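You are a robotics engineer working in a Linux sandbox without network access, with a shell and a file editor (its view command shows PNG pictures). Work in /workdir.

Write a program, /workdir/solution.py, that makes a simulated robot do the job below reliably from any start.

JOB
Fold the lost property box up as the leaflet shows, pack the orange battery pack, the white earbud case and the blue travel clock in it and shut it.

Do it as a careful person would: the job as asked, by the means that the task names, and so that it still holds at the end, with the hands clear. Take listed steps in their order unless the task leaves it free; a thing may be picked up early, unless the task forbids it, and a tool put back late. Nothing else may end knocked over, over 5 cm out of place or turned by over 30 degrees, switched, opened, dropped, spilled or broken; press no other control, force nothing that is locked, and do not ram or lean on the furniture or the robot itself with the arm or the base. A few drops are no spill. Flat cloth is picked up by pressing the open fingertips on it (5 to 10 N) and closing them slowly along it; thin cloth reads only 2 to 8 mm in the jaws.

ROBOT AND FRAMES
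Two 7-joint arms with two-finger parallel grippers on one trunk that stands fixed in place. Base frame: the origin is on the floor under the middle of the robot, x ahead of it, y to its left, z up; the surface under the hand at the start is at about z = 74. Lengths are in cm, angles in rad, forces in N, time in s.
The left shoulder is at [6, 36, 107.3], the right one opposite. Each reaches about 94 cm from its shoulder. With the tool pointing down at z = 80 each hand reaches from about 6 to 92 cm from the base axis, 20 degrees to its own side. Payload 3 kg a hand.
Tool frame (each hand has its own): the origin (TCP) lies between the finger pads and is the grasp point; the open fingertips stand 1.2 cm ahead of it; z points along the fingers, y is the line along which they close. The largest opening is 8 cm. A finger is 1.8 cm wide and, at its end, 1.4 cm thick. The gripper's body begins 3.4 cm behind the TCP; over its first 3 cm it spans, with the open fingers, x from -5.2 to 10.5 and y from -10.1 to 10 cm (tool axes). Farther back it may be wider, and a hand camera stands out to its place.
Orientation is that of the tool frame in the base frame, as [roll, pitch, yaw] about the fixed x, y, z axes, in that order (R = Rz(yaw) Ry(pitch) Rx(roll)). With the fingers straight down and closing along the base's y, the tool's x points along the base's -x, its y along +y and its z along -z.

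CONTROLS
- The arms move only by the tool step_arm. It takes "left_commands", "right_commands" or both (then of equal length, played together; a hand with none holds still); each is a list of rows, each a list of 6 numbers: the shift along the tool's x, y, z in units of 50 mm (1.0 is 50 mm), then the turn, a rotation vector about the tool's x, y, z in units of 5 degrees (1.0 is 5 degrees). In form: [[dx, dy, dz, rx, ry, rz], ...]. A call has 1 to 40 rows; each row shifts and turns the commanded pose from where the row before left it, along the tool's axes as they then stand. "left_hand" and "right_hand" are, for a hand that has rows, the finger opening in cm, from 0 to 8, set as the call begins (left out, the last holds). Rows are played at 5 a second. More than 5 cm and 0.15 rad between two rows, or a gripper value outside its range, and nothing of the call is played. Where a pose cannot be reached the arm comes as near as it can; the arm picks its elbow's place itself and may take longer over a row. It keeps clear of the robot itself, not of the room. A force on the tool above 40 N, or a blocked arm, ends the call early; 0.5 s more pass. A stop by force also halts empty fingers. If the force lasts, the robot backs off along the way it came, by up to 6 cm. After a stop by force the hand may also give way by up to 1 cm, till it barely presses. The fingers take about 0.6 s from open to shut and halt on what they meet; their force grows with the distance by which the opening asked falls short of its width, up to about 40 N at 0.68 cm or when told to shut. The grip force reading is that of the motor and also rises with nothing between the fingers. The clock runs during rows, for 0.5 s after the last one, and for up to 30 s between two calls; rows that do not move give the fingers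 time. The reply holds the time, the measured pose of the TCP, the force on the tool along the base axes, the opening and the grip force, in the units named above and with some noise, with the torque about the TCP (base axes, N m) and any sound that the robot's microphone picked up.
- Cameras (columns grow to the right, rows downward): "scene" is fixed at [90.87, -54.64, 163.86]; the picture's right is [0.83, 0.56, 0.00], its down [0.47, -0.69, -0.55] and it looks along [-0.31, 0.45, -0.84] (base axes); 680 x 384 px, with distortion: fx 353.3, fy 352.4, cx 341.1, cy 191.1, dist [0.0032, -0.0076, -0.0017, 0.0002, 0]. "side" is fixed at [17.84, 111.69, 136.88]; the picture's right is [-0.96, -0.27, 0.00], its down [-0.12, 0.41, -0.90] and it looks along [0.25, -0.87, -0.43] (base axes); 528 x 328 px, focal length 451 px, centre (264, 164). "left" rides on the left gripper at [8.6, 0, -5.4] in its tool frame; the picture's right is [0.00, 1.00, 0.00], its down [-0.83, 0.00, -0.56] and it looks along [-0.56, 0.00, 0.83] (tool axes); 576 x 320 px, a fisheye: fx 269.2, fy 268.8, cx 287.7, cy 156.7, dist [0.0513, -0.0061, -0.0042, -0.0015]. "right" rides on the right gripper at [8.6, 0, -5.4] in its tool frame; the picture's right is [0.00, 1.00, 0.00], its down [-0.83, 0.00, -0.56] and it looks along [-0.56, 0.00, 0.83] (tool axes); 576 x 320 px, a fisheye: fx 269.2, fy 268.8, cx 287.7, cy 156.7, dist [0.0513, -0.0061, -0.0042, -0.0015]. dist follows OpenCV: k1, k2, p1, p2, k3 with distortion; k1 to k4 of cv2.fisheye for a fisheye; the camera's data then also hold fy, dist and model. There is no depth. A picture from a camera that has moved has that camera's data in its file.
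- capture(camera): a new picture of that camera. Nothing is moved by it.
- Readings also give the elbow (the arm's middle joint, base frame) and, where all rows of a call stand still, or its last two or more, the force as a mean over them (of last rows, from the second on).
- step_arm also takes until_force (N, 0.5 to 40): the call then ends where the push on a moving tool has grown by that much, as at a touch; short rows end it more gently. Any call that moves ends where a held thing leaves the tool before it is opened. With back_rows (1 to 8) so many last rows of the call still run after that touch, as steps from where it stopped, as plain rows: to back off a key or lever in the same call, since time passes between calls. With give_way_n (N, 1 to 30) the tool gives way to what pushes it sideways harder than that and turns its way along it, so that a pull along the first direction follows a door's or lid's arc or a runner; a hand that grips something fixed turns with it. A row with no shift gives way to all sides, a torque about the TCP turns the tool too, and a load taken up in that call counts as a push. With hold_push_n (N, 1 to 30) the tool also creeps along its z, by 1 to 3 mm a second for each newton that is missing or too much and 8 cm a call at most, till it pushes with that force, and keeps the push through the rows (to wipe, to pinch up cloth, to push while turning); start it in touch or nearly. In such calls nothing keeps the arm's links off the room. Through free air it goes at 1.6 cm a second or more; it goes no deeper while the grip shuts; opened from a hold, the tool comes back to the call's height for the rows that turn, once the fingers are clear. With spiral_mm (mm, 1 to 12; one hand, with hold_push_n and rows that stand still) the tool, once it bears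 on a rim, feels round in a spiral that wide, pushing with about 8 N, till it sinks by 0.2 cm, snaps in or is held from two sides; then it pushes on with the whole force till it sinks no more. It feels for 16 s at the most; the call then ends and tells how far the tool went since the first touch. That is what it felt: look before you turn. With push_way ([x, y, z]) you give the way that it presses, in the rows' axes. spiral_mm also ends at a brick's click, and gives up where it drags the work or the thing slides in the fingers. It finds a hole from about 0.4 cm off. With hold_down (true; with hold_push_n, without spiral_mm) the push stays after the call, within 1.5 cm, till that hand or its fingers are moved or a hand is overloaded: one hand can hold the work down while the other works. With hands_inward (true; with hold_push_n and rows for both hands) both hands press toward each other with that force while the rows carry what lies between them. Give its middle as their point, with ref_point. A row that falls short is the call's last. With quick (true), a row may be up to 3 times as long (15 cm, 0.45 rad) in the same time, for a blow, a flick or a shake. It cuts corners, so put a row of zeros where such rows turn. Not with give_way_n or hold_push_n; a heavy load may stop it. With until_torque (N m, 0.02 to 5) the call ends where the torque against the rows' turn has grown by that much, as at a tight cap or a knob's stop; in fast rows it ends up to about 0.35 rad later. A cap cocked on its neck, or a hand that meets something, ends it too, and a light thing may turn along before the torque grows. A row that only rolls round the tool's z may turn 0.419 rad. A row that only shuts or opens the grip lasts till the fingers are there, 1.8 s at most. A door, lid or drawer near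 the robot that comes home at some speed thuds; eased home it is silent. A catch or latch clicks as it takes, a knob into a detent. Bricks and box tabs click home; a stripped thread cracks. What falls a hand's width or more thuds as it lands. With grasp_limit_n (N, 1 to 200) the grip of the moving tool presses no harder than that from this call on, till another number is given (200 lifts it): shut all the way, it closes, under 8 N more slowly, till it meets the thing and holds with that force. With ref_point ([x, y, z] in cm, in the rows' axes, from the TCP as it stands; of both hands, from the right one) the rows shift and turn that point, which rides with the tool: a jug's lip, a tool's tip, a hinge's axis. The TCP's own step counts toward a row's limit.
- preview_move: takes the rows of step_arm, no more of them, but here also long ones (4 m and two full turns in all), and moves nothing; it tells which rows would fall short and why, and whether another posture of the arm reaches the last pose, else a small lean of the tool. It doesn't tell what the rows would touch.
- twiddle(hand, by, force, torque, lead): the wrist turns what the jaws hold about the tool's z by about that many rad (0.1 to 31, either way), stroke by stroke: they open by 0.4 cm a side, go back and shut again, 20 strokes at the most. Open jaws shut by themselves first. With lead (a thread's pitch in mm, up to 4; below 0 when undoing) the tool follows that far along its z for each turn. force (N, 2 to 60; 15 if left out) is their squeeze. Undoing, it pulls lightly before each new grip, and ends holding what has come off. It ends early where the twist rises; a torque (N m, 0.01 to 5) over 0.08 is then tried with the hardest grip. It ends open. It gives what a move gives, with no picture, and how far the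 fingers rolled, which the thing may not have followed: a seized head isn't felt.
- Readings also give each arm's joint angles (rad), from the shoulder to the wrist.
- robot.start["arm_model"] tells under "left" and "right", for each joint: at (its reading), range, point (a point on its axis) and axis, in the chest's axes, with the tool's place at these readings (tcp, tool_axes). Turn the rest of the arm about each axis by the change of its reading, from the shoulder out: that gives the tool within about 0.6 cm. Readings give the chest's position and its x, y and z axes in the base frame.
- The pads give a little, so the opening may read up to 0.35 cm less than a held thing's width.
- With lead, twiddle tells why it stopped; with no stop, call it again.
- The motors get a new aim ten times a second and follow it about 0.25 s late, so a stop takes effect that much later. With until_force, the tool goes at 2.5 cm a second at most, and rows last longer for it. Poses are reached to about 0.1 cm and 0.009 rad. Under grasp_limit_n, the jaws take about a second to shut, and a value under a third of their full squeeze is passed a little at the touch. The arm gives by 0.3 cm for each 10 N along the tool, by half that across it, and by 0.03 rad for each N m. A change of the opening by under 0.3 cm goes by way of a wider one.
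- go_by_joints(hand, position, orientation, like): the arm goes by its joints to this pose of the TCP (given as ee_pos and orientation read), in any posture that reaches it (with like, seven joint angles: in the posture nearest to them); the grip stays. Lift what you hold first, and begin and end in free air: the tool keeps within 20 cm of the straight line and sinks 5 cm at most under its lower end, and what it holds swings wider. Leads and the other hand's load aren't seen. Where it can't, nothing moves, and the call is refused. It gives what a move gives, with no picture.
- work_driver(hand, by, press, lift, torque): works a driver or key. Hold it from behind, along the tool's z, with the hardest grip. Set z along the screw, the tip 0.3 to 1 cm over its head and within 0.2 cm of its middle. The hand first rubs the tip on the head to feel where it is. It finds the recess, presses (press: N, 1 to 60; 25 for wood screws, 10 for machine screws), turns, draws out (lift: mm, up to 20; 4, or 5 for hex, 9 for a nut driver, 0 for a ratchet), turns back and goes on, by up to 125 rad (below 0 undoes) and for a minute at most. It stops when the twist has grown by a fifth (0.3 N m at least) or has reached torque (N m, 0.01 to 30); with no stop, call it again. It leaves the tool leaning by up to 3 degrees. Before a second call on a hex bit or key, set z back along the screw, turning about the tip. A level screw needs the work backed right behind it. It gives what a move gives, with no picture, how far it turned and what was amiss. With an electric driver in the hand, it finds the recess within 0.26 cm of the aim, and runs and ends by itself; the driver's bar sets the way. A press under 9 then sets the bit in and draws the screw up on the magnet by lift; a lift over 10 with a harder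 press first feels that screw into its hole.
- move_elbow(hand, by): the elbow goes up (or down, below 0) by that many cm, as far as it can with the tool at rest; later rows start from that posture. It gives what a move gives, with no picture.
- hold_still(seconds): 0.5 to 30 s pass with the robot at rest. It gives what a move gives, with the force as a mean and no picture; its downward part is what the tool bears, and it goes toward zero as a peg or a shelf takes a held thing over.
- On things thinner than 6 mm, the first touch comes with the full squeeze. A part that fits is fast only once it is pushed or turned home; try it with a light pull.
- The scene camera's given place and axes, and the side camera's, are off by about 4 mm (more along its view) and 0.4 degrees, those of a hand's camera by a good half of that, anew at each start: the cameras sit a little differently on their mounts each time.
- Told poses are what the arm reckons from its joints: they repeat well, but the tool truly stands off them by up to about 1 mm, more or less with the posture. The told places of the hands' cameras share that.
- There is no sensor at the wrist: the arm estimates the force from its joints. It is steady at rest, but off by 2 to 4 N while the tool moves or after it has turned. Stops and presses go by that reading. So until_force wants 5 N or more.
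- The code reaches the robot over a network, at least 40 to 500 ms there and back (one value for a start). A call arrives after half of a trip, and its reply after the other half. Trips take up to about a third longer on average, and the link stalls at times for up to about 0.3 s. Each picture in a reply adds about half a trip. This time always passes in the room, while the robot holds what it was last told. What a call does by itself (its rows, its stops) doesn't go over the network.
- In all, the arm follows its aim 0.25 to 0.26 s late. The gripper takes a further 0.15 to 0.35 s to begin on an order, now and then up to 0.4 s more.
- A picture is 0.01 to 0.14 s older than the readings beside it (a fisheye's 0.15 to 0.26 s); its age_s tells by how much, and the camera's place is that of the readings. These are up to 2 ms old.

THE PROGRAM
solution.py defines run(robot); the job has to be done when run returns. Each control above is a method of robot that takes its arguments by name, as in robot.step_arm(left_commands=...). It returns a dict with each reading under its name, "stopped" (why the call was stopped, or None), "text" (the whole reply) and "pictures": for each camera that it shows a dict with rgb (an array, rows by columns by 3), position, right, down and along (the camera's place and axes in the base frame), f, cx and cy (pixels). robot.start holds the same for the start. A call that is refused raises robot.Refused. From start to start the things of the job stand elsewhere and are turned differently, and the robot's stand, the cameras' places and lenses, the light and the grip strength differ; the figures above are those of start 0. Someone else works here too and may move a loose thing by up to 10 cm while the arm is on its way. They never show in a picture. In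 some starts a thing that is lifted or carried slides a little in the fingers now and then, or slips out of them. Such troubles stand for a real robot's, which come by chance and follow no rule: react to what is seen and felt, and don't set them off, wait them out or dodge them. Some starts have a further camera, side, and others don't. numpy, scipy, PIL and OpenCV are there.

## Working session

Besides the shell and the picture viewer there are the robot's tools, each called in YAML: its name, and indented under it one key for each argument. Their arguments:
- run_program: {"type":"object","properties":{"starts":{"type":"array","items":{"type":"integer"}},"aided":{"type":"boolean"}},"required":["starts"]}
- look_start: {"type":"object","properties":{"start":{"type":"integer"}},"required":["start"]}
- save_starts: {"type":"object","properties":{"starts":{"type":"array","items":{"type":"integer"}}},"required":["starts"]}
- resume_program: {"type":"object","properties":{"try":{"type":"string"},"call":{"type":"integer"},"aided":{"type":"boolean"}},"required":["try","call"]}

Start 0 reads:
time: 0.0
left_ee_pos: [47.8, 19.28, 98.11]
left_orientation: [-3.141, 0.0, -3.142]
left_wrist_force: [0.0, 0.0, 0.0]
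left_wrist_torque: [0.0, 0.0, 0.0]
left_gripper_width: 8.01
left_grasp_force: 0.0
left_joint angles: [0.264, -0.162, 0.117, 2.508, 0.028, 0.796, 0.36]
left_elbow: [8.58, 34.29, 139.8]
right_ee_pos: [55.67, -36.15, 103.09]
right_orientation: [3.141, 0.0, -3.141]
right_wrist_force: [0.0, 0.0, 0.0]
right_wrist_torque: [0.0, 0.0, 0.0]
right_gripper_width: 8.01
right_grasp_force: 0.1
right_joint angles: [-0.017, -0.106, 0.012, 2.302, 0.002, 0.944, -0.005]
right_elbow: [10.9, -35.98, 139.59]
chest position: [0.0, -0.0, 107.29]
chest axes: [[1.0, 0.0004, 0.0], [-0.0004, 1.0, 0.0], [0.0, 0.0, 1.0]]
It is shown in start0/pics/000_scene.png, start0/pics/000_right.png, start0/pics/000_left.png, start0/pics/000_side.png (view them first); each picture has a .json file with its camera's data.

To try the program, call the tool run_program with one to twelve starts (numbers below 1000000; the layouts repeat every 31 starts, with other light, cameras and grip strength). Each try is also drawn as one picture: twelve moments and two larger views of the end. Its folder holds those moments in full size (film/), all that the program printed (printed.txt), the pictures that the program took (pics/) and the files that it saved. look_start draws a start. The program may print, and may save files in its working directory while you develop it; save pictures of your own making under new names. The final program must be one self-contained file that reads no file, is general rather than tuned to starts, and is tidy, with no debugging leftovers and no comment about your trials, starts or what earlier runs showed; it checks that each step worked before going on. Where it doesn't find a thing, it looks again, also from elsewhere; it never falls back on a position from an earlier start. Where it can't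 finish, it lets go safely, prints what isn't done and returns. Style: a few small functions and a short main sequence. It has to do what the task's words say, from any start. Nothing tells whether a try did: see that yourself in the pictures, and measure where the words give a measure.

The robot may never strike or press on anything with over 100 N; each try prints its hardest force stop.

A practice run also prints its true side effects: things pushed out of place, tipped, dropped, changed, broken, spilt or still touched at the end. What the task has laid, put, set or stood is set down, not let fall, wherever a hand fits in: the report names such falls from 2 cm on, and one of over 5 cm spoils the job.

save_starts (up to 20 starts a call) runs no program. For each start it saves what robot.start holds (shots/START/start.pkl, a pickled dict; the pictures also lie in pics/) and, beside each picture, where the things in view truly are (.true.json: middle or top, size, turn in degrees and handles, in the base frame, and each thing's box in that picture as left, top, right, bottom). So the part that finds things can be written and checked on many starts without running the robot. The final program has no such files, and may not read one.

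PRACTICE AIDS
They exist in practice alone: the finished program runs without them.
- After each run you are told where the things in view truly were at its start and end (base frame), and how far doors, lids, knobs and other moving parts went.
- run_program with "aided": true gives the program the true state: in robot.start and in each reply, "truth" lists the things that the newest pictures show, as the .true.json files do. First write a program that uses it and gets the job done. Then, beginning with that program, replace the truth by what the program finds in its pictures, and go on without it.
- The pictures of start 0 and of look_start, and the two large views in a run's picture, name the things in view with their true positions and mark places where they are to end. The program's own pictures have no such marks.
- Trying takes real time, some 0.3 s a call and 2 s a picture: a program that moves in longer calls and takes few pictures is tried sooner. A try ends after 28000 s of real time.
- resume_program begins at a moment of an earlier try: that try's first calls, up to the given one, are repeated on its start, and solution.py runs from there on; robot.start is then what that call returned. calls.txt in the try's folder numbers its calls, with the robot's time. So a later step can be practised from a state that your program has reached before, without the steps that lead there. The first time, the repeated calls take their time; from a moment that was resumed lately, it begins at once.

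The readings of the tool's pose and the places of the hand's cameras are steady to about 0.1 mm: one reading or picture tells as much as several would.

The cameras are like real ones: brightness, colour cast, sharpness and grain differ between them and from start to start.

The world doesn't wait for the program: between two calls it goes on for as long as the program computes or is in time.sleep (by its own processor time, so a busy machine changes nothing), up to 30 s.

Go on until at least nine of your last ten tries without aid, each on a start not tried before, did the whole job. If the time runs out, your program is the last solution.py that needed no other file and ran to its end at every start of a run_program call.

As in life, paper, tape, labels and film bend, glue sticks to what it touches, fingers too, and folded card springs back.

```bash
cd /workdir; ls -laR . | head -60; for f in start0/pics/*.json; do echo $f; cat $f; echo; done; nproc; free -g; python3 -V
```

```text
.:
total 16
drwxr-xr-x  4 agent agent 4096 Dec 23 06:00 .
drwxr-xr-x 22 root  root  4096 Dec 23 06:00 ..
drwxr-xr-x  2 agent agent 4096 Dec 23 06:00 pics
drwxr-xr-x  3 agent agent 4096 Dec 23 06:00 start0

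./pics:
total 8
drwxr-xr-x 2 agent agent 4096 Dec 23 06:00 .
drwxr-xr-x 4 agent agent 4096 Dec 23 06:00 ..

./start0:
total 12
drwxr-xr-x 3 agent agent 4096 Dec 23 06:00 .
drwxr-xr-x 4 agent agent 4096 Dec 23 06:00 ..
drwxr-xr-x 2 agent agent 4096 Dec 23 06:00 pics

./start0/pics:
total 1116
drwxr-xr-x 2 agent agent   4096 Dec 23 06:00 .
drwxr-xr-x 3 agent agent   4096 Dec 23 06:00 ..
-rw-r--r-- 1 agent agent    273 Jan  1  1970 000_left.json
-rw-r--r-- 1 agent agent 280387 Jan  1  1970 000_left.png
-rw-r--r-- 1 agent agent    270 Jan  1  1970 000_right.json
-rw-r--r-- 1 agent agent 275945 Jan  1  1970 000_right.png
-rw-r--r-- 1 agent agent    275 Jan  1  1970 000_scene.json
-rw-r--r-- 1 agent agent 323040 Jan  1  1970 000_scene.png
-rw-r--r-- 1 agent agent    197 Jan  1  1970 000_side.json
-rw-r--r-- 1 agent agent 230309 Jan  1  1970 000_side.png
start0/pics/000_left.json
{"position": [39.22, 19.32, 103.55], "right": [-0.0008, 1.0, -0.0008], "down": [0.8272, 0.0011, 0.5619], "along": [0.5619, -0.0002, -0.8272], "f": 269.2, "cx": 287.7, "cy": 156.7, "fy": 268.8, "dist": [0.0513, -0.0061, -0.0042, -0.0015], "model": "fisheye", "age_s": 0.212}
start0/pics/000_right.json
{"position": [47.06, -36.19, 108.55], "right": [-0.001, 1.0, -0.0001], "down": [0.8265, 0.0008, 0.563], "along": [0.563, 0.0004, -0.8265], "f": 269.2, "cx": 287.7, "cy": 156.7, "fy": 268.8, "dist": [0.0513, -0.0061, -0.0042, -0.0015], "model": "fisheye", "age_s": 0.189}
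start0/pics/000_scene.json
{"position": [90.87, -54.64, 163.86], "right": [0.8261, 0.5635, 0.0], "down": [0.4709, -0.6904, -0.5492], "along": [-0.3094, 0.4537, -0.8357], "f": 353.3, "cx": 341.1, "cy": 191.1, "fy": 352.4, "dist": [0.0032, -0.0076, -0.0017, 0.0002, 0], "model": "radial", "age_s": 0.108}
start0/pics/000_side.json
{"position": [17.84, 111.69, 136.88], "right": [-0.9617, -0.274, 0.0], "down": [-0.1181, 0.4144, -0.9024], "along": [0.2473, -0.8678, -0.4309], "f": 450.6, "cx": 264.0, "cy": 164.0, "age_s": 0.102}
2
               total        used        free      shared  buff/cache   available
Mem:               3           0           3           0           0           3
Swap:              0           0           0
Python 3.13.15
```

View /workdir/start0/pics/000_scene.png

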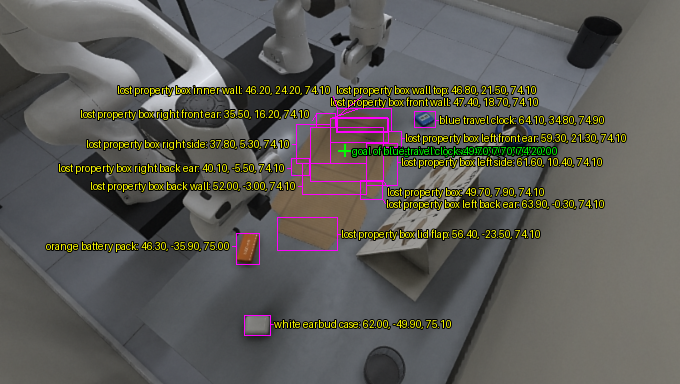

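View /workdir/start0/pics/000_right.png

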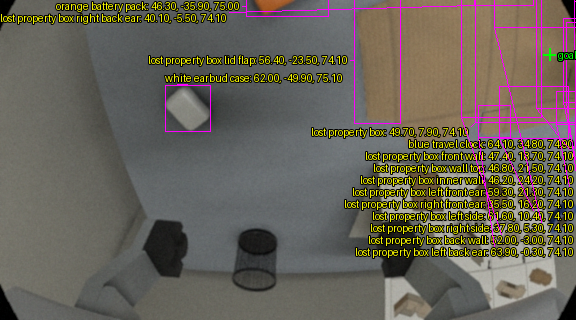

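View /workdir/start0/pics/000_left.png

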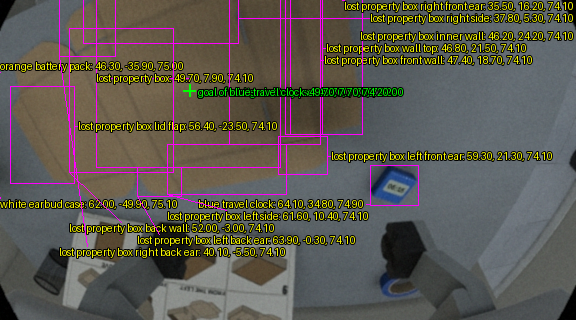

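View /workdir/start0/pics/000_side.png

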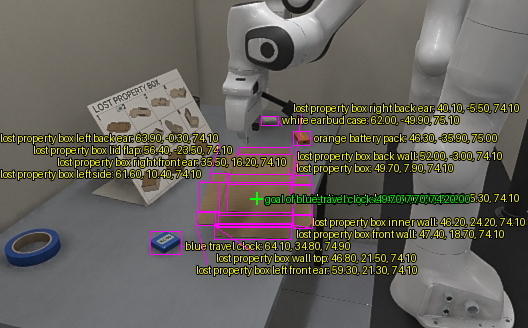

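save_starts:
  starts: [0,1,2,3,4,5,6,7,8,9,10,11,12,13,14,15,16,17,18,19]

```text
shots/0: start.pkl, pics/000_scene.true.json, pics/000_right.true.json, pics/000_left.true.json, pics/000_side.true.json
shots/1: start.pkl, pics/000_scene.true.json, pics/000_right.true.json, pics/000_left.true.json, pics/000_side.true.json
shots/2: start.pkl, pics/000_scene.true.json, pics/000_right.true.json, pics/000_left.true.json, pics/000_side.true.json
shots/3: start.pkl, pics/000_scene.true.json, pics/000_right.true.json, pics/000_left.true.json, pics/000_side.true.json
shots/4: start.pkl, pics/000_scene.true.json, pics/000_right.true.json, pics/000_left.true.json, pics/000_side.true.json
shots/5: start.pkl, pics/000_scene.true.json, pics/000_right.true.json, pics/000_left.true.json, pics/000_side.true.json
shots/6: start.pkl, pics/000_scene.true.json, pics/000_right.true.json, pics/000_left.true.json, pics/000_side.true.json
shots/7: start.pkl, pics/000_scene.true.json, pics/000_right.true.json, pics/000_left.true.json, pics/000_side.true.json
shots/8: start.pkl, pics/000_scene.true.json, pics/000_right.true.json, pics/000_left.true.json, pics/000_side.true.json
shots/9: start.pkl, pics/000_scene.true.json, pics/000_right.true.json, pics/000_left.true.json, pics/000_side.true.json
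shots/10: start.pkl, pics/000_scene.true.json, pics/000_right.true.json, pics/000_left.true.json, pics/000_side.true.json
shots/11: start.pkl, pics/000_scene.true.json, pics/000_right.true.json, pics/000_left.true.json, pics/000_side.true.json
shots/12: start.pkl, pics/000_scene.true.json, pics/000_right.true.json, pics/000_left.true.json, pics/000_side.true.json
shots/13: start.pkl, pics/000_scene.true.json, pics/000_right.true.json, pics/000_left.true.json, pics/000_side.true.json
shots/14: start.pkl, pics/000_scene.true.json, pics/000_right.true.json, pics/000_left.true.json, pics/000_side.true.json
shots/15: start.pkl, pics/000_scene.true.json, pics/000_right.true.json, pics/000_left.true.json, pics/000_side.true.json
shots/16: start.pkl, pics/000_scene.true.json, pics/000_right.true.json, pics/000_left.true.json, pics/000_side.true.json
shots/17: start.pkl, pics/000_scene.true.json, pics/000_right.true.json, pics/000_left.true.json, pics/000_side.true.json
shots/18: start.pkl, pics/000_scene.true.json, pics/000_right.true.json, pics/000_left.true.json, pics/000_side.true.json
shots/19: start.pkl, pics/000_scene.true.json, pics/000_right.true.json, pics/000_left.true.json, pics/000_side.true.json
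```

save_starts:
  starts: [20,21,22,23,24,25,26,27,28,29,30]

```text
shots/20: start.pkl, pics/000_scene.true.json, pics/000_right.true.json, pics/000_left.true.json, pics/000_side.true.json
shots/21: start.pkl, pics/000_scene.true.json, pics/000_right.true.json, pics/000_left.true.json, pics/000_side.true.json
shots/22: start.pkl, pics/000_scene.true.json, pics/000_right.true.json, pics/000_left.true.json, pics/000_side.true.json
shots/23: start.pkl, pics/000_scene.true.json, pics/000_right.true.json, pics/000_left.true.json, pics/000_side.true.json
shots/24: start.pkl, pics/000_scene.true.json, pics/000_right.true.json, pics/000_left.true.json, pics/000_side.true.json
shots/25: start.pkl, pics/000_scene.true.json, pics/000_right.true.json, pics/000_left.true.json, pics/000_side.true.json
shots/26: start.pkl, pics/000_scene.true.json, pics/000_right.true.json, pics/000_left.true.json, pics/000_side.true.json
shots/27: start.pkl, pics/000_scene.true.json, pics/000_right.true.json, pics/000_left.true.json, pics/000_side.true.json
shots/28: start.pkl, pics/000_scene.true.json, pics/000_right.true.json, pics/000_left.true.json, pics/000_side.true.json
shots/29: start.pkl, pics/000_scene.true.json, pics/000_right.true.json, pics/000_left.true.json, pics/000_side.true.json
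shots/30: start.pkl, pics/000_scene.true.json, pics/000_right.true.json, pics/000_left.true.json, pics/000_side.true.json
```

```bash
cd /workdir; ls -R shots/0; cat shots/0/pics/000_scene.true.json; python3 -c "
import pickle
s=pickle.load(open('shots/0/start.pkl','rb'))
for k,v in s.items():
    if k=='pictures':
        for c,p in v.items(): print(c,{a:(b if a!='rgb' else b.shape) for a,b in p.items()})
    else: print(k,repr(v))
"
```

```text
shots/0:
pics
start.pkl

shots/0/pics:
000_left.json
000_left.png
000_left.true.json
000_right.json
000_right.png
000_right.true.json
000_scene.json
000_scene.png
000_scene.true.json
000_side.json
000_side.png
000_side.true.json
{"time_s": 0.0, "things": [{"name": "lost property box", "centre": [49.7, 7.9, 74.1], "size": [19.2, 16.9, 0.2], "yaw": -168.0, "tilt": 0, "foot_top_z": [74.0, 74.2], "box": [310, 127, 383, 181]}, {"name": "orange battery pack", "centre": [46.3, -35.9, 75.0], "size": [8.2, 4.2, 2.0], "yaw": 118.0, "tilt": 0, "foot_top_z": [74.0, 76.0], "box": [236, 233, 259, 264]}, {"name": "lost property box inside", "top": [49.7, 7.7, 74.2], "size": [16.6, 13.6], "yaw": -168.0}, {"name": "white earbud case", "centre": [62.0, -49.9, 75.1], "size": [5.8, 4.4, 2.2], "yaw": -145.0, "tilt": 0, "foot_top_z": [74.0, 76.2], "box": [244, 315, 270, 335]}, {"name": "blue travel clock", "centre": [64.1, 34.8, 74.9], "size": [5.2, 5.2, 1.8], "yaw": 67.0, "tilt": 0, "foot_top_z": [74.0, 75.8], "box": [414, 111, 435, 127]}, {"name": "lost property box front wall", "centre": [47.4, 18.7, 74.1], "moves": "turns", "axis": [0.98, 0.21, 0.0], "pivot": [47.9, 16.1, 74.1], "now": -0.0, "shut_open": [90.0, 0.0], "box": [330, 118, 388, 142]}, {"name": "lost property box wall top", "centre": [46.8, 21.5, 74.1], "moves": "turns", "axis": [0.98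, 0.21, 0.0], "pivot": [46.8, 21.2, 74.1], "now": -0.0, "shut_open": [90.0, 0.0], "box": [336, 117, 387, 132]}, {"name": "lost property box inner wall", "centre": [46.2, 24.2, 74.1], "handles": [[45.8, 25.9, 74.1]], "moves": "turns", "axis": [0.98, 0.21, 0.0], "pivot": [46.7, 21.7, 74.1], "now": -0.0, "shut_open": [90.0, 0.0], "box": [337, 108, 391, 131]}, {"name": "lost property box left front ear", "centre": [59.3, 21.3, 74.1], "handles": [[57.8, 23.3, 74.1]], "moves": "turns", "axis": [0.98, 0.21, 0.0], "pivot": [60.0, 18.5, 74.1], "now": -0.0, "shut_open": [90.0, 0.0], "box": [383, 131, 401, 147]}, {"name": "lost property box right front ear", "centre": [35.5, 16.2, 74.1], "handles": [[35.4, 18.5, 74.1]], "moves": "turns", "axis": [0.98, 0.21, 0.0], "pivot": [36.0, 13.3, 74.1], "now": -0.0, "shut_open": [90.0, 0.0], "box": [316, 113, 335, 127]}, {"name": "lost property box left side", "centre": [61.6, 10.4, 74.1], "moves": "turns", "axis": [0.21, -0.98, 0.0], "pivot": [59.1, 9.9, 74.1], "now": 0.0, "shut_open": [90.0, 0.0], "box": [366, 143, 397, 185]}, {"name": "lost property box right side", "centre": [37.8, 5.3, 74.1], "moves": "turns", "axis": [-0.21, 0.98, 0.0], "pivot": [40.3, 5.8, 74.1], "now": 0.0, "shut_open": [90.0, 0.0], "box": [296, 124, 330, 163]}, {"name": "lost property box lid flap", "centre": [56.4, -23.5, 74.1], "handles": [[56.8, -25.0, 74.1]], "moves": "turns", "axis": [-0.98, -0.21, 0.0], "pivot": [56.0, -21.3, 74.1], "now": 0.0, "shut_open": [90.0, 0.0], "box": [277, 217, 337, 250]}, {"name": "lost property box back wall", "centre": [52.0, -3.0, 74.1], "moves": "turns", "axis": [-0.98, -0.21, 0.0], "pivot": [51.5, -0.4, 74.1], "now": -0.0, "shut_open": [90.0, 0.0], "box": [302, 163, 366, 194]}, {"name": "lost property box left back ear", "centre":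 [63.9, -0.3, 74.1], "handles": [[63.3, -2.6, 74.1]], "moves": "turns", "axis": [-0.98, -0.21, 0.0], "pivot": [63.4, 2.4, 74.1], "now": 0.0, "shut_open": [90.0, 0.0], "box": [360, 180, 382, 199]}, {"name": "lost property box right back ear", "centre": [40.1, -5.5, 74.1], "handles": [[41.0, -7.4, 74.1]], "moves": "turns", "axis": [-0.98, -0.21, 0.0], "pivot": [39.5, -2.8, 74.1], "now": 0.0, "shut_open": [90.0, 0.0], "box": [291, 158, 309, 175]}]}stopped None
text 'time: 0.0\nleft_ee_pos: [47.8, 19.28, 98.11]\nleft_orientation: [-3.141, 0.0, -3.142]\nleft_wrist_force: [0.0, 0.0, 0.0]\nleft_wrist_torque: [0.0, 0.0, 0.0]\nleft_gripper_width: 8.01\nleft_grasp_force: 0.0\nleft_joint angles: [0.264, -0.162, 0.117, 2.508, 0.028, 0.796, 0.36]\nleft_elbow: [8.58, 34.29, 139.8]\nright_ee_pos: [55.67, -36.15, 103.09]\nright_orientation: [3.141, 0.0, -3.141]\nright_wrist_force: [0.0, 0.0, 0.0]\nright_wrist_torque: [0.0, 0.0, 0.0]\nright_gripper_width: 8.01\nright_grasp_force: 0.1\nright_joint angles: [-0.017, -0.106, 0.012, 2.302, 0.002, 0.944, -0.005]\nright_elbow: [10.9, -35.98, 139.59]\nchest position: [0.0, -0.0, 107.29]\nchest axes: [[1.0, 0.0004, 0.0], [-0.0004, 1.0, 0.0], [0.0, 0.0, 1.0]]'
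time 0.0
left_ee_pos [47.8, 19.28, 98.11]
left_orientation [-3.141, 0.0, -3.142]
left_wrist_force [0.0, 0.0, 0.0]
left_wrist_torque [0.0, 0.0, 0.0]
left_gripper_width 8.01
left_grasp_force 0.0
left_joint angles [0.264, -0.162, 0.117, 2.508, 0.028, 0.796, 0.36]
left_elbow [8.58, 34.29, 139.8]
right_ee_pos [55.67, -36.15, 103.09]
right_orientation [3.141, 0.0, -3.141]
right_wrist_force [0.0, 0.0, 0.0]
right_wrist_torque [0.0, 0.0, 0.0]
right_gripper_width 8.01
right_grasp_force 0.1
right_joint angles [-0.017, -0.106, 0.012, 2.302, 0.002, 0.944, -0.005]
right_elbow [10.9, -35.98, 139.59]
chest position [0.0, -0.0, 107.29]
chest axes [[1.0, 0.0004, 0.0], [-0.0004, 1.0, 0.0], [0.0, 0.0, 1.0]]
scene {'position': array([ 90.87, -54.64, 163.86]), 'right': array([0.8261, 0.5635, 0.    ]), 'down': array([ 0.4709, -0.6904, -0.5492]), 'along': array([-0.3094,  0.4537, -0.8357]), 'f': 353.3, 'cx': 341.1, 'cy': 191.1, 'fy': 352.4, 'dist': array([ 0.0032, -0.0076, -0.0017,  0.0002,  0.    ]), 'model': 'radial', 'age_s': 0.108, 'rgb': (384, 680, 3)}
right {'position': array([ 47.06, -36.19, 108.55]), 'right': array([-1.e-03,  1.e+00, -1.e-04]), 'down': array([8.265e-01, 8.000e-04, 5.630e-01]), 'along': array([ 5.630e-01,  4.000e-04, -8.265e-01]), 'f': 269.2, 'cx': 287.7, 'cy': 156.7, 'fy': 268.8, 'dist': array([ 0.0513, -0.0061, -0.0042, -0.0015]), 'model': 'fisheye', 'age_s': 0.189, 'rgb': (320, 576, 3)}
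left {'position': array([ 39.22,  19.32, 103.55]), 'right': array([-8.e-04,  1.e+00, -8.e-04]), 'down': array([0.8272, 0.0011, 0.5619]), 'along': array([ 5.619e-01, -2.000e-04, -8.272e-01]), 'f': 269.2, 'cx': 287.7, 'cy': 156.7, 'fy': 268.8, 'dist': array([ 0.0513, -0.0061, -0.0042, -0.0015]), 'model': 'fisheye', 'age_s': 0.212, 'rgb': (320, 576, 3)}
side {'position': array([ 17.84, 111.69, 136.88]), 'right': array([-0.9617, -0.274 ,  0.    ]), 'down': array([-0.1181,  0.4144, -0.9024]), 'along': array([ 0.2473, -0.8678, -0.4309]), 'f': 450.6, 'cx': 264.0, 'cy': 164.0, 'age_s': 0.102, 'rgb': (328, 528, 3)}
arm_model {'left': {'at': [0.26442, -0.16266, 0.11624, 2.50839, 0.02723, 0.79535, 0.35971], 'range': [[-2.86234, 2.86234], [-1.72788, 1.72788], [-2.86234, 2.86234], [0.10472, 3.03687], [-2.86234, 2.86234], [-0.57596, 3.12414], [-3.64774, 2.07694]], 'point': [[6.0, 36.0, 0.0], [6.0, 36.0, 0.0], [1.06, 37.34, 31.18], [8.62, 34.3, 32.51], [39.59, 22.38, 11.5], [39.59, 22.38, 11.5], [47.82, 19.28, 0.8]], 'axis': [[0.0, 0.0, -1.0], [0.2613, 0.9653, 0.0], [0.1563, -0.0423, -0.9868], [0.3701, 0.9288, 0.0188], [-0.6678, 0.2519, 0.7004], [0.3523, 0.9359, -0.0006], [0.0006, 0.0005, 1.0]], 'slides': [False, False, False, False, False, False, False], 'tcp': [47.81, 19.27, -9.2], 'tool_axes': [[-1.0, 0.0004, 0.0006], [0.0004, 1.0, -0.0005], [-0.0006, -0.0005, -1.0]]}, 'right': {'at': [-0.01693, -0.10559, 0.01309, 2.30174, 0.00157, 0.94492, -0.00471], 'range': [[-2.86234, 2.86234], [-1.72788, 1.72788], [-2.86234, 2.86234], [0.10472, 3.03687], [-2.86234, 2.86234], [-0.57596, 3.12414], [-3.64774, 2.07694]], 'point': [[6.0, -36.0, 0.0], [6.0, -36.0, 0.0], [2.67, -35.94, 31.42], [10.87, -35.97, 32.29], [46.83, -36.14, 16.51], [46.83, -36.14, 16.51], [55.64, -36.18, 5.81]], 'axis': [[0.0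, 0.0, 1.0], [0.0169, 0.9999, 0.0], [-0.1054, 0.0018, 0.9944], [0.004, 1.0, -0.0014], [0.8108, -0.004, -0.5854], [0.0048, 1.0, -0.0001], [0.0006, -0.0001, -1.0]], 'slides': [False, False, False, False, False, False, False], 'tcp': [55.65, -36.18, -4.19], 'tool_axes': [[-1.0, 0.0001, -0.0006], [0.0001, 1.0, -0.0001], [0.0006, -0.0001, -1.0]]}}
```

```bash
cd /workdir; mkdir -p tmp; python3 -c "
import cv2
for c in ['scene','side','left','right']:
    im=cv2.imread(f'shots/0/pics/000_{c}.png')
    cv2.imwrite(f'tmp/s0_{c}.png',cv2.resize(im,None,fx=2.5,fy=2.5,interpolation=cv2.INTER_CUBIC))
"
```

```text
(no output)
```

View /workdir/tmp/s0_scene.png

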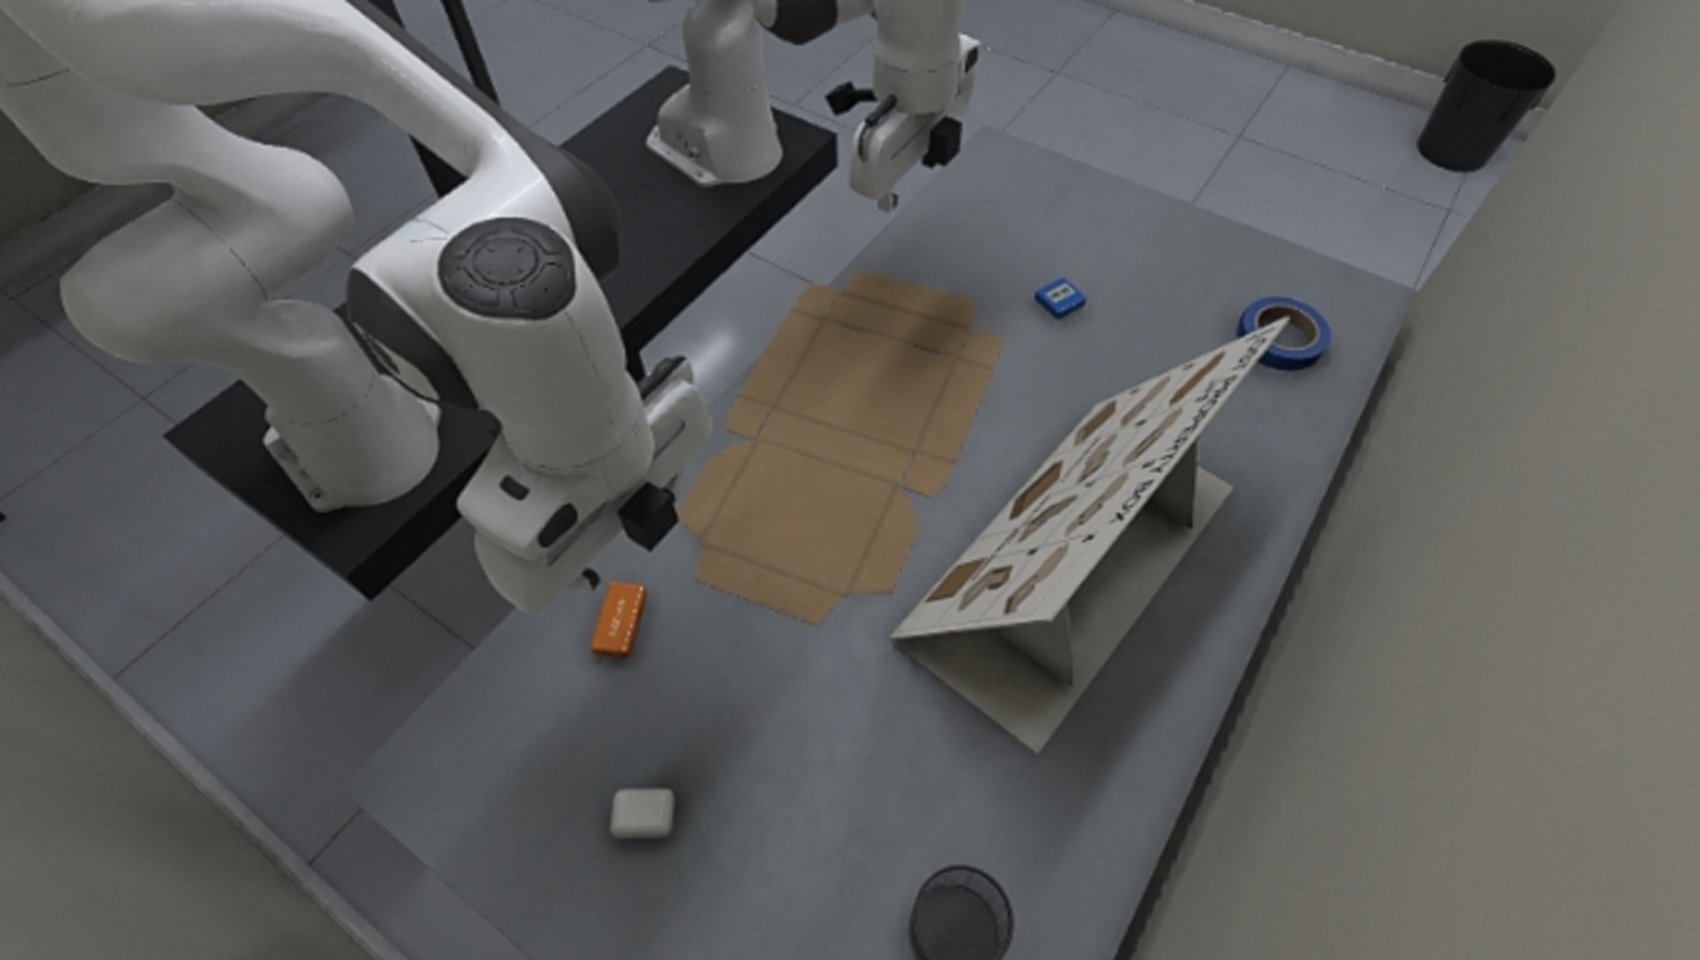

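View /workdir/tmp/s0_side.png

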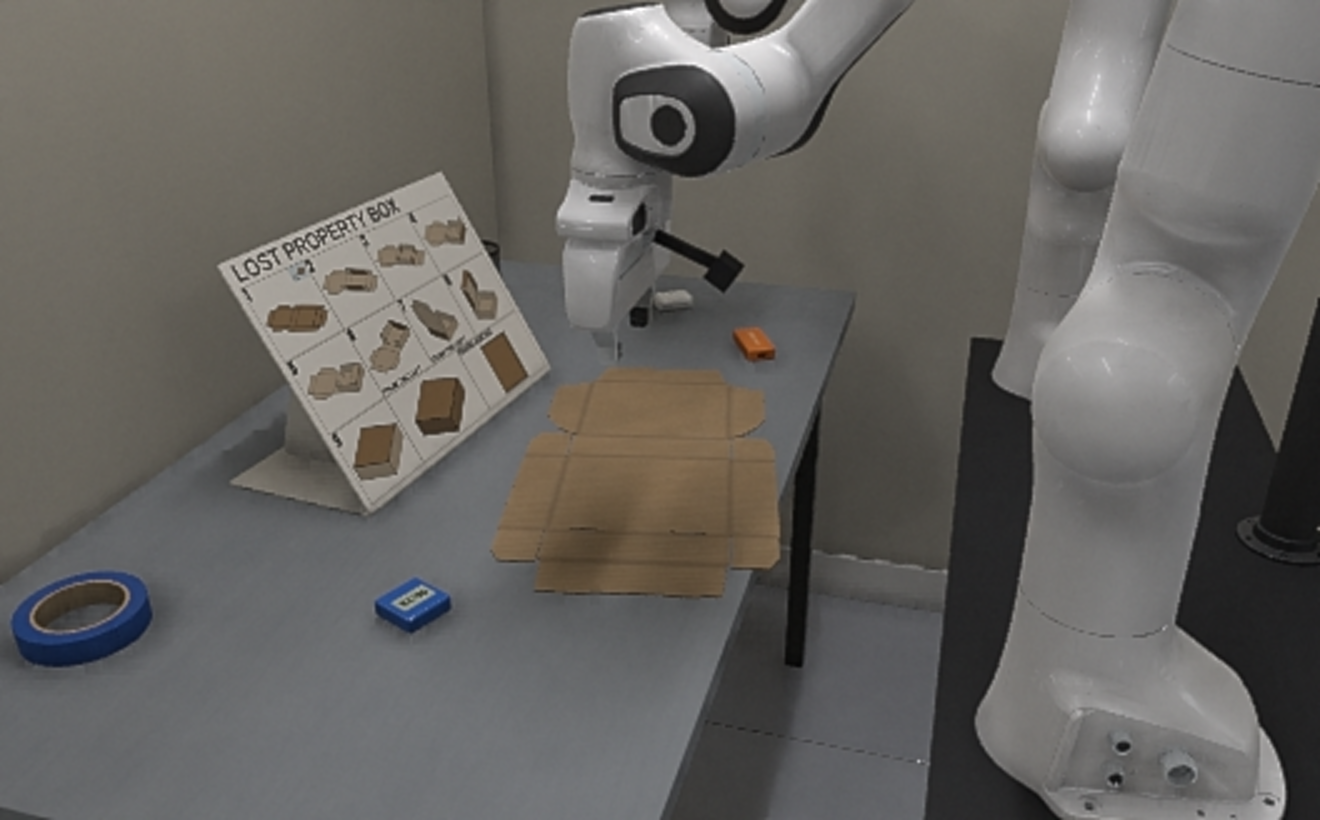

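View /workdir/tmp/s0_left.png

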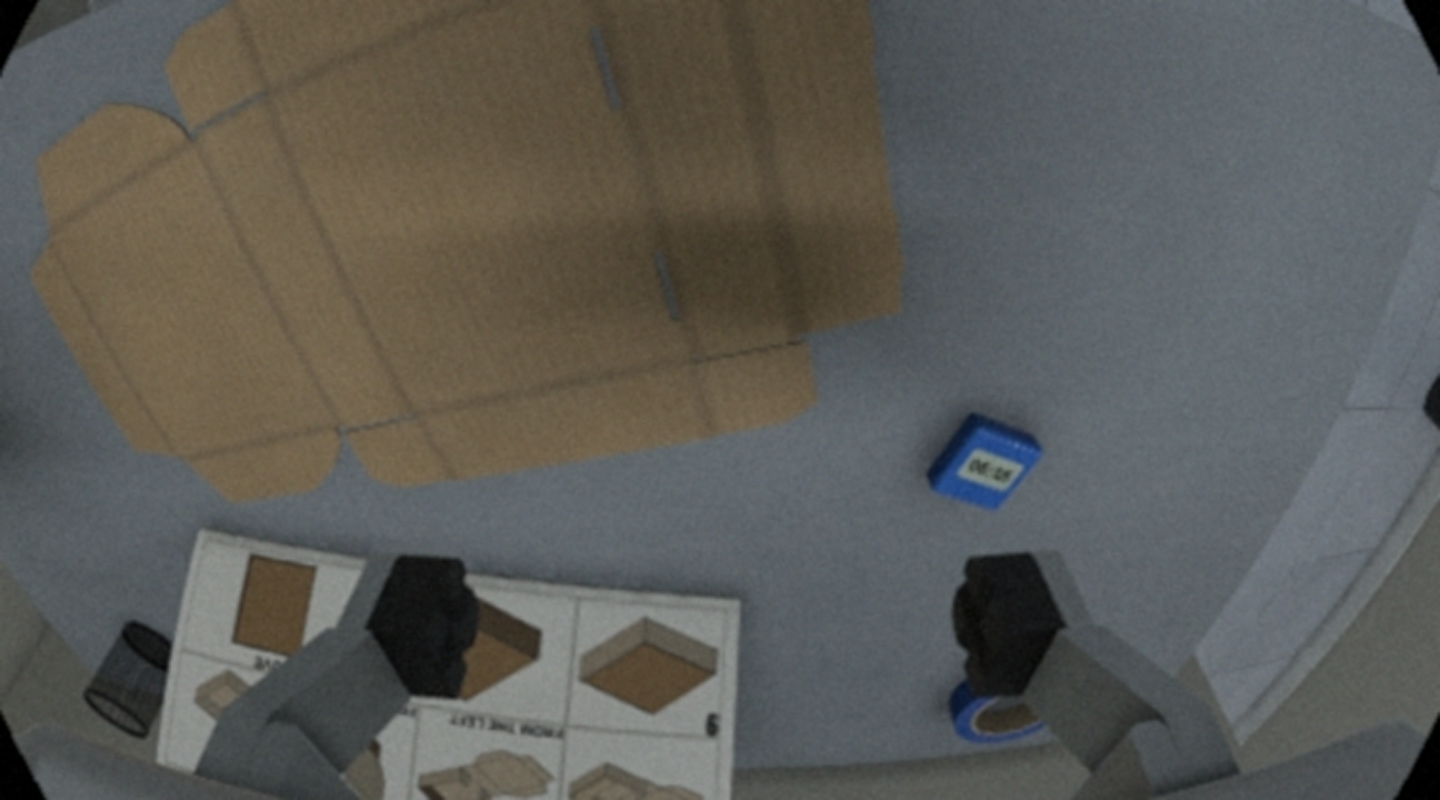

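```bash
cd /workdir; python3 -c "
import json,glob,cv2,numpy as np,os,pickle
for s in range(31):
    t={}
    for f in glob.glob(f'shots/{s}/pics/*.true.json'):
        for th in json.load(open(f))['things']: t[th['name']]=th
    st=pickle.load(open(f'shots/{s}/start.pkl','rb'))
    b=t['lost property box']
    print(s,list(st['pictures']),b['centre'],b['size'],b['yaw'],t['lost property box inside']['size'], [(n.split()[0],t[n]['centre'],t[n]['size'],t[n]['yaw']) for n in t if 'lost' not in n])
ims=[cv2.imread(f'shots/{s}/pics/000_scene.png') for s in range(31)]
print([i.shape for i in ims])
for k in range(3):
    sub=[cv2.resize(i,(680,384)) for i in ims[k*12:k*12+12]]
    while len(sub)<12: sub.append(np.zeros_like(sub[0]))
    cv2.imwrite(f'tmp/all{k}.png',np.vstack([np.hstack(sub[r*3:r*3+3]) for r in range(4)]))
"
```

```text
0 ['scene', 'right', 'left', 'side'] [49.7, 7.9, 74.1] [19.2, 16.9, 0.2] -168.0 [16.6, 13.6] [('orange', [46.3, -35.9, 75.0], [8.2, 4.2, 2.0], 118.0), ('white', [62.0, -49.9, 75.1], [5.8, 4.4, 2.2], -145.0), ('blue', [64.1, 34.8, 74.9], [5.2, 5.2, 1.8], 67.0)]
1 ['scene', 'right', 'left', 'side'] [68.5, 1.4, 74.1] [19.2, 16.9, 0.2] 172.0 [16.6, 13.6] [('orange', [60.3, -35.3, 75.1], [8.2, 4.2, 2.0], 73.0), ('white', [75.0, -40.8, 75.1], [5.8, 4.4, 2.2], 143.0), ('blue', [61.1, 40.8, 74.9], [5.2, 5.2, 1.8], 138.0)]
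2 ['scene', 'right', 'left', 'side'] [64.1, 16.0, 74.1] [19.2, 16.9, 0.2] 162.0 [16.6, 13.6] [('orange', [56.6, -33.9, 75.0], [8.2, 4.2, 2.0], -115.0), ('white', [85.7, -32.1, 75.1], [5.8, 4.4, 2.2], -90.0), ('blue', [69.1, 43.4, 74.9], [5.2, 5.2, 1.8], 88.0)]
3 ['scene', 'right', 'left', 'side'] [58.8, 19.8, 74.1] [19.2, 16.9, 0.2] -174.0 [16.6, 13.6] [('orange', [68.2, -28.0, 75.0], [8.2, 4.2, 2.0], 176.0), ('white', [47.7, -23.9, 75.1], [5.8, 4.4, 2.2], 12.0), ('blue', [64.1, 47.9, 74.9], [5.2, 5.2, 1.8], -63.0)]
4 ['scene', 'right', 'left', 'side'] [65.6, -3.8, 74.1] [19.2, 16.9, 0.2] -171.0 [16.6, 13.6] [('orange', [78.1, -29.5, 75.2], [8.2, 4.2, 2.0], 101.0), ('white', [55.1, -33.8, 75.2], [5.8, 4.4, 2.2], -54.0), ('blue', [61.8, 34.0, 74.9], [5.2, 5.2, 1.8], -132.0)]
5 ['scene', 'right', 'left', 'side'] [59.8, 7.4, 74.1] [19.2, 16.9, 0.2] -165.0 [16.6, 13.6] [('orange', [62.5, -32.7, 75.0], [8.2, 4.2, 2.0], -149.0), ('white', [53.3, -27.5, 75.1], [5.8, 4.4, 2.2], -90.0), ('blue', [70.3, 37.9, 74.9], [5.2, 5.2, 1.8], 2.0)]
6 ['scene', 'right', 'left', 'side'] [65.6, -2.9, 74.1] [19.2, 16.9, 0.2] 178.0 [16.6, 13.6] [('orange', [66.9, -49.6, 75.0], [8.2, 4.2, 2.0], -17.0), ('white', [71.8, -37.5, 75.3], [5.8, 4.4, 2.2], 125.0), ('blue', [62.4, 25.5, 74.9], [5.2, 5.2, 1.8], -118.0)]
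7 ['scene', 'right', 'left', 'side'] [69.6, 15.1, 74.1] [19.2, 16.9, 0.2] -173.0 [16.6, 13.6] [('orange', [76.6, -26.3, 75.0], [8.2, 4.2, 2.0], -4.0), ('white', [73.4, -38.3, 75.1], [5.8, 4.4, 2.2], -81.0), ('blue', [63.2, 42.4, 74.9], [5.2, 5.2, 1.8], -10.0)]
8 ['scene', 'right', 'left', 'side'] [63.1, 13.8, 74.1] [19.2, 16.9, 0.2] -173.0 [16.6, 13.6] [('orange', [56.1, -20.5, 75.1], [8.2, 4.2, 2.0], -177.0), ('white', [57.5, -32.8, 75.1], [5.8, 4.4, 2.2], 160.0), ('blue', [73.4, 40.7, 74.9], [5.2, 5.2, 1.8], 104.0)]
9 ['scene', 'right', 'left', 'side'] [69.0, 12.4, 74.1] [19.2, 16.9, 0.2] 169.0 [16.6, 13.6] [('orange', [62.8, -29.1, 75.0], [8.2, 4.2, 2.0], -27.0), ('white', [75.9, -31.5, 75.1], [5.8, 4.4, 2.2], 41.0), ('blue', [57.3, 37.8, 74.9], [5.2, 5.2, 1.8], 130.0)]
10 ['scene', 'right', 'left', 'side'] [60.6, 15.7, 74.1] [19.2, 16.9, 0.2] 172.0 [16.6, 13.6] [('orange', [53.5, -36.9, 75.0], [8.2, 4.2, 2.0], 149.0), ('white', [47.0, -24.8, 75.1], [5.8, 4.4, 2.2], -121.0), ('blue', [67.5, 42.2, 74.9], [5.2, 5.2, 1.8], 166.0)]
11 ['scene', 'right', 'left', 'side'] [61.5, 15.2, 74.1] [19.2, 16.9, 0.2] 171.0 [16.6, 13.6] [('orange', [52.9, -29.4, 75.0], [8.2, 4.2, 2.0], 49.0), ('white', [73.0, -27.3, 75.1], [5.8, 4.4, 2.2], 166.0), ('blue', [66.1, 40.4, 74.9], [5.2, 5.2, 1.8], 88.0)]
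12 ['scene', 'right', 'left', 'side'] [60.2, 5.1, 74.1] [19.2, 16.9, 0.2] 10.0 [16.6, 13.6] [('orange', [58.3, -29.6, 75.0], [8.2, 4.2, 2.0], -75.0), ('white', [80.3, -44.8, 75.1], [5.8, 4.4, 2.2], -130.0), ('blue', [66.7, 45.9, 74.9], [5.2, 5.2, 1.8], -138.0)]
13 ['scene', 'right', 'left', 'side'] [64.3, 13.1, 74.1] [19.2, 16.9, 0.2] 162.0 [16.6, 13.6] [('orange', [60.2, -30.5, 75.0], [8.2, 4.2, 2.0], -68.0), ('white', [73.8, -31.9, 75.1], [5.8, 4.4, 2.2], -146.0), ('blue', [52.0, 36.0, 74.9], [5.2, 5.2, 1.8], -6.0)]
14 ['scene', 'right', 'left', 'side'] [53.9, -0.4, 74.1] [19.2, 16.9, 0.2] -169.0 [16.6, 13.6] [('orange', [48.1, -43.4, 75.0], [8.2, 4.2, 2.0], 84.0), ('white', [63.5, -41.3, 75.1], [5.8, 4.4, 2.2], 87.0), ('blue', [66.2, 20.9, 74.9], [5.2, 5.2, 1.8], 47.0)]
15 ['scene', 'right', 'left', 'side'] [63.1, 5.4, 74.1] [19.2, 16.9, 0.2] -157.0 [16.6, 13.6] [('orange', [61.6, -45.8, 75.0], [8.2, 4.2, 2.0], 65.0), ('white', [52.2, -35.2, 75.1], [5.8, 4.4, 2.2], 31.0), ('blue', [83.5, 31.8, 74.9], [5.2, 5.2, 1.8], -176.0)]
16 ['scene', 'right', 'left', 'side'] [70.3, 18.0, 74.1] [19.2, 16.9, 0.2] 160.0 [16.6, 13.6] [('orange', [67.8, -22.5, 75.0], [8.2, 4.2, 2.0], 1.0), ('white', [84.5, -15.1, 75.1], [5.8, 4.4, 2.2], -4.0), ('blue', [66.5, 54.4, 74.9], [5.2, 5.2, 1.8], 109.0)]
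17 ['scene', 'right', 'left', 'side'] [54.9, 22.2, 74.1] [19.2, 16.9, 0.2] 178.0 [16.6, 13.6] [('orange', [56.8, -19.7, 75.0], [8.2, 4.2, 2.0], -45.0), ('white', [45.7, -11.0, 75.3], [5.8, 4.4, 2.2], -26.0), ('blue', [62.6, 52.6, 74.9], [5.2, 5.2, 1.8], -34.0)]
18 ['scene', 'right', 'left', 'side'] [70.9, 0.7, 74.1] [19.2, 16.9, 0.2] -169.0 [16.6, 13.6] [('orange', [64.1, -36.9, 75.0], [8.2, 4.2, 2.0], 108.0), ('white', [83.7, -44.3, 75.1], [5.8, 4.4, 2.2], 118.0), ('blue', [69.9, 36.9, 74.9], [5.2, 5.2, 1.8], -164.0)]
19 ['scene', 'right', 'left', 'side'] [56.9, 26.9, 74.1] [19.2, 16.9, 0.2] 157.0 [16.6, 13.6] [('orange', [62.6, -27.1, 75.0], [8.2, 4.2, 2.0], 130.0), ('white', [46.5, -20.6, 75.1], [5.8, 4.4, 2.2], 141.0), ('blue', [49.2, 51.2, 74.9], [5.2, 5.2, 1.8], 51.0)]
20 ['scene', 'right', 'left', 'side'] [62.1, 0.4, 74.1] [19.2, 16.9, 0.2] 174.0 [16.6, 13.6] [('orange', [60.2, -40.8, 75.0], [8.2, 4.2, 2.0], 115.0), ('white', [73.1, -31.3, 75.2], [5.8, 4.4, 2.2], -78.0), ('blue', [63.4, 34.0, 74.9], [5.2, 5.2, 1.8], 160.0)]
21 ['scene', 'right', 'left', 'side'] [59.8, 8.2, 74.1] [19.2, 16.9, 0.2] 154.0 [16.6, 13.6] [('orange', [53.0, -25.7, 75.2], [8.2, 4.2, 2.0], -113.0), ('white', [75.5, -40.5, 75.1], [5.8, 4.4, 2.2], 144.0), ('blue', [64.0, 36.5, 74.9], [5.2, 5.2, 1.8], 149.0)]
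22 ['scene', 'right', 'left', 'side'] [61.5, -7.3, 74.1] [19.2, 16.9, 0.2] 168.0 [16.6, 13.6] [('orange', [79.6, -39.5, 75.0], [8.2, 4.2, 2.0], 87.0), ('white', [75.5, -49.5, 75.1], [5.8, 4.4, 2.2], -176.0), ('blue', [63.0, 19.4, 74.9], [5.2, 5.2, 1.8], 110.0)]
23 ['scene', 'right', 'left', 'side'] [66.0, 11.9, 74.1] [19.2, 16.9, 0.2] 175.0 [16.6, 13.6] [('orange', [66.5, -32.1, 75.0], [8.2, 4.2, 2.0], -96.0), ('white', [61.7, -44.6, 75.1], [5.8, 4.4, 2.2], 113.0), ('blue', [74.6, 37.9, 74.9], [5.2, 5.2, 1.8], -145.0)]
24 ['scene', 'right', 'left', 'side'] [62.5, 24.1, 74.1] [19.2, 16.9, 0.2] -167.0 [16.6, 13.6] [('orange', [48.7, -30.5, 75.0], [8.2, 4.2, 2.0], 27.0), ('white', [68.6, -21.4, 75.1], [5.8, 4.4, 2.2], -138.0), ('blue', [61.5, 52.4, 74.9], [5.2, 5.2, 1.8], 64.0)]
25 ['scene', 'right', 'left', 'side'] [65.1, 13.5, 74.1] [19.2, 16.9, 0.2] 180.0 [16.6, 13.6] [('orange', [87.8, -26.9, 75.0], [8.2, 4.2, 2.0], 22.0), ('white', [63.2, -30.0, 75.1], [5.8, 4.4, 2.2], -163.0), ('blue', [57.9, 42.8, 74.9], [5.2, 5.2, 1.8], -101.0)]
26 ['scene', 'right', 'left', 'side'] [65.4, -13.2, 74.1] [19.2, 16.9, 0.2] 22.0 [16.6, 13.6] [('orange', [85.8, -37.2, 75.0], [8.2, 4.2, 2.0], -130.0), ('white', [81.7, -48.7, 75.1], [5.8, 4.4, 2.2], -31.0), ('blue', [51.5, 25.2, 74.9], [5.2, 5.2, 1.8], 57.0)]
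27 ['scene', 'right', 'left', 'side'] [72.6, 24.1, 74.1] [19.2, 16.9, 0.2] 151.0 [16.6, 13.6] [('orange', [62.0, -20.0, 75.0], [8.2, 4.2, 2.0], -73.0), ('white', [81.8, -19.9, 75.1], [5.8, 4.4, 2.2], -133.0), ('blue', [75.4, 55.7, 74.9], [5.2, 5.2, 1.8], 52.0)]
28 ['scene', 'right', 'left', 'side'] [56.4, 10.4, 74.1] [19.2, 16.9, 0.2] -177.0 [16.6, 13.6] [('orange', [55.9, -35.9, 75.0], [8.2, 4.2, 2.0], 110.0), ('white', [77.9, -36.2, 75.1], [5.8, 4.4, 2.2], -127.0), ('blue', [55.9, 40.4, 74.9], [5.2, 5.2, 1.8], -80.0)]
29 ['scene', 'right', 'left', 'side'] [65.0, -7.6, 74.1] [19.2, 16.9, 0.2] -171.0 [16.6, 13.6] [('orange', [71.6, -39.6, 75.2], [8.2, 4.2, 2.0], 43.0), ('white', [81.1, -52.2, 75.1], [5.8, 4.4, 2.2], 26.0), ('blue', [53.2, 16.0, 74.9], [5.2, 5.2, 1.8], -35.0), ('box', [92.3, 0.4, 87.3], [42.0, 19.3, 26.5], -82.0)]
30 ['scene', 'right', 'left', 'side'] [58.0, 13.3, 74.1] [19.2, 16.9, 0.2] 171.0 [16.6, 13.6] [('orange', [54.4, -28.4, 75.0], [8.2, 4.2, 2.0], 59.0), ('white', [68.5, -31.8, 75.1], [5.8, 4.4, 2.2], 0.0), ('blue', [68.8, 48.6, 74.9], [5.2, 5.2, 1.8], -54.0)]
[(384, 680, 3), (384, 680, 3), (384, 680, 3), (384, 680, 3), (384, 680, 3), (384, 680, 3), (384, 680, 3), (384, 680, 3), (384, 680, 3), (384, 680, 3), (384, 680, 3), (384, 680, 3), (384, 680, 3), (384, 680, 3), (384, 680, 3), (384, 680, 3), (384, 680, 3), (384, 680, 3), (384, 680, 3), (384, 680, 3), (384, 680, 3), (384, 680, 3), (384, 680, 3), (384, 680, 3), (384, 680, 3), (384, 680, 3), (384, 680, 3), (384, 680, 3), (384, 680, 3), (384, 680, 3), (384, 680, 3)]
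```

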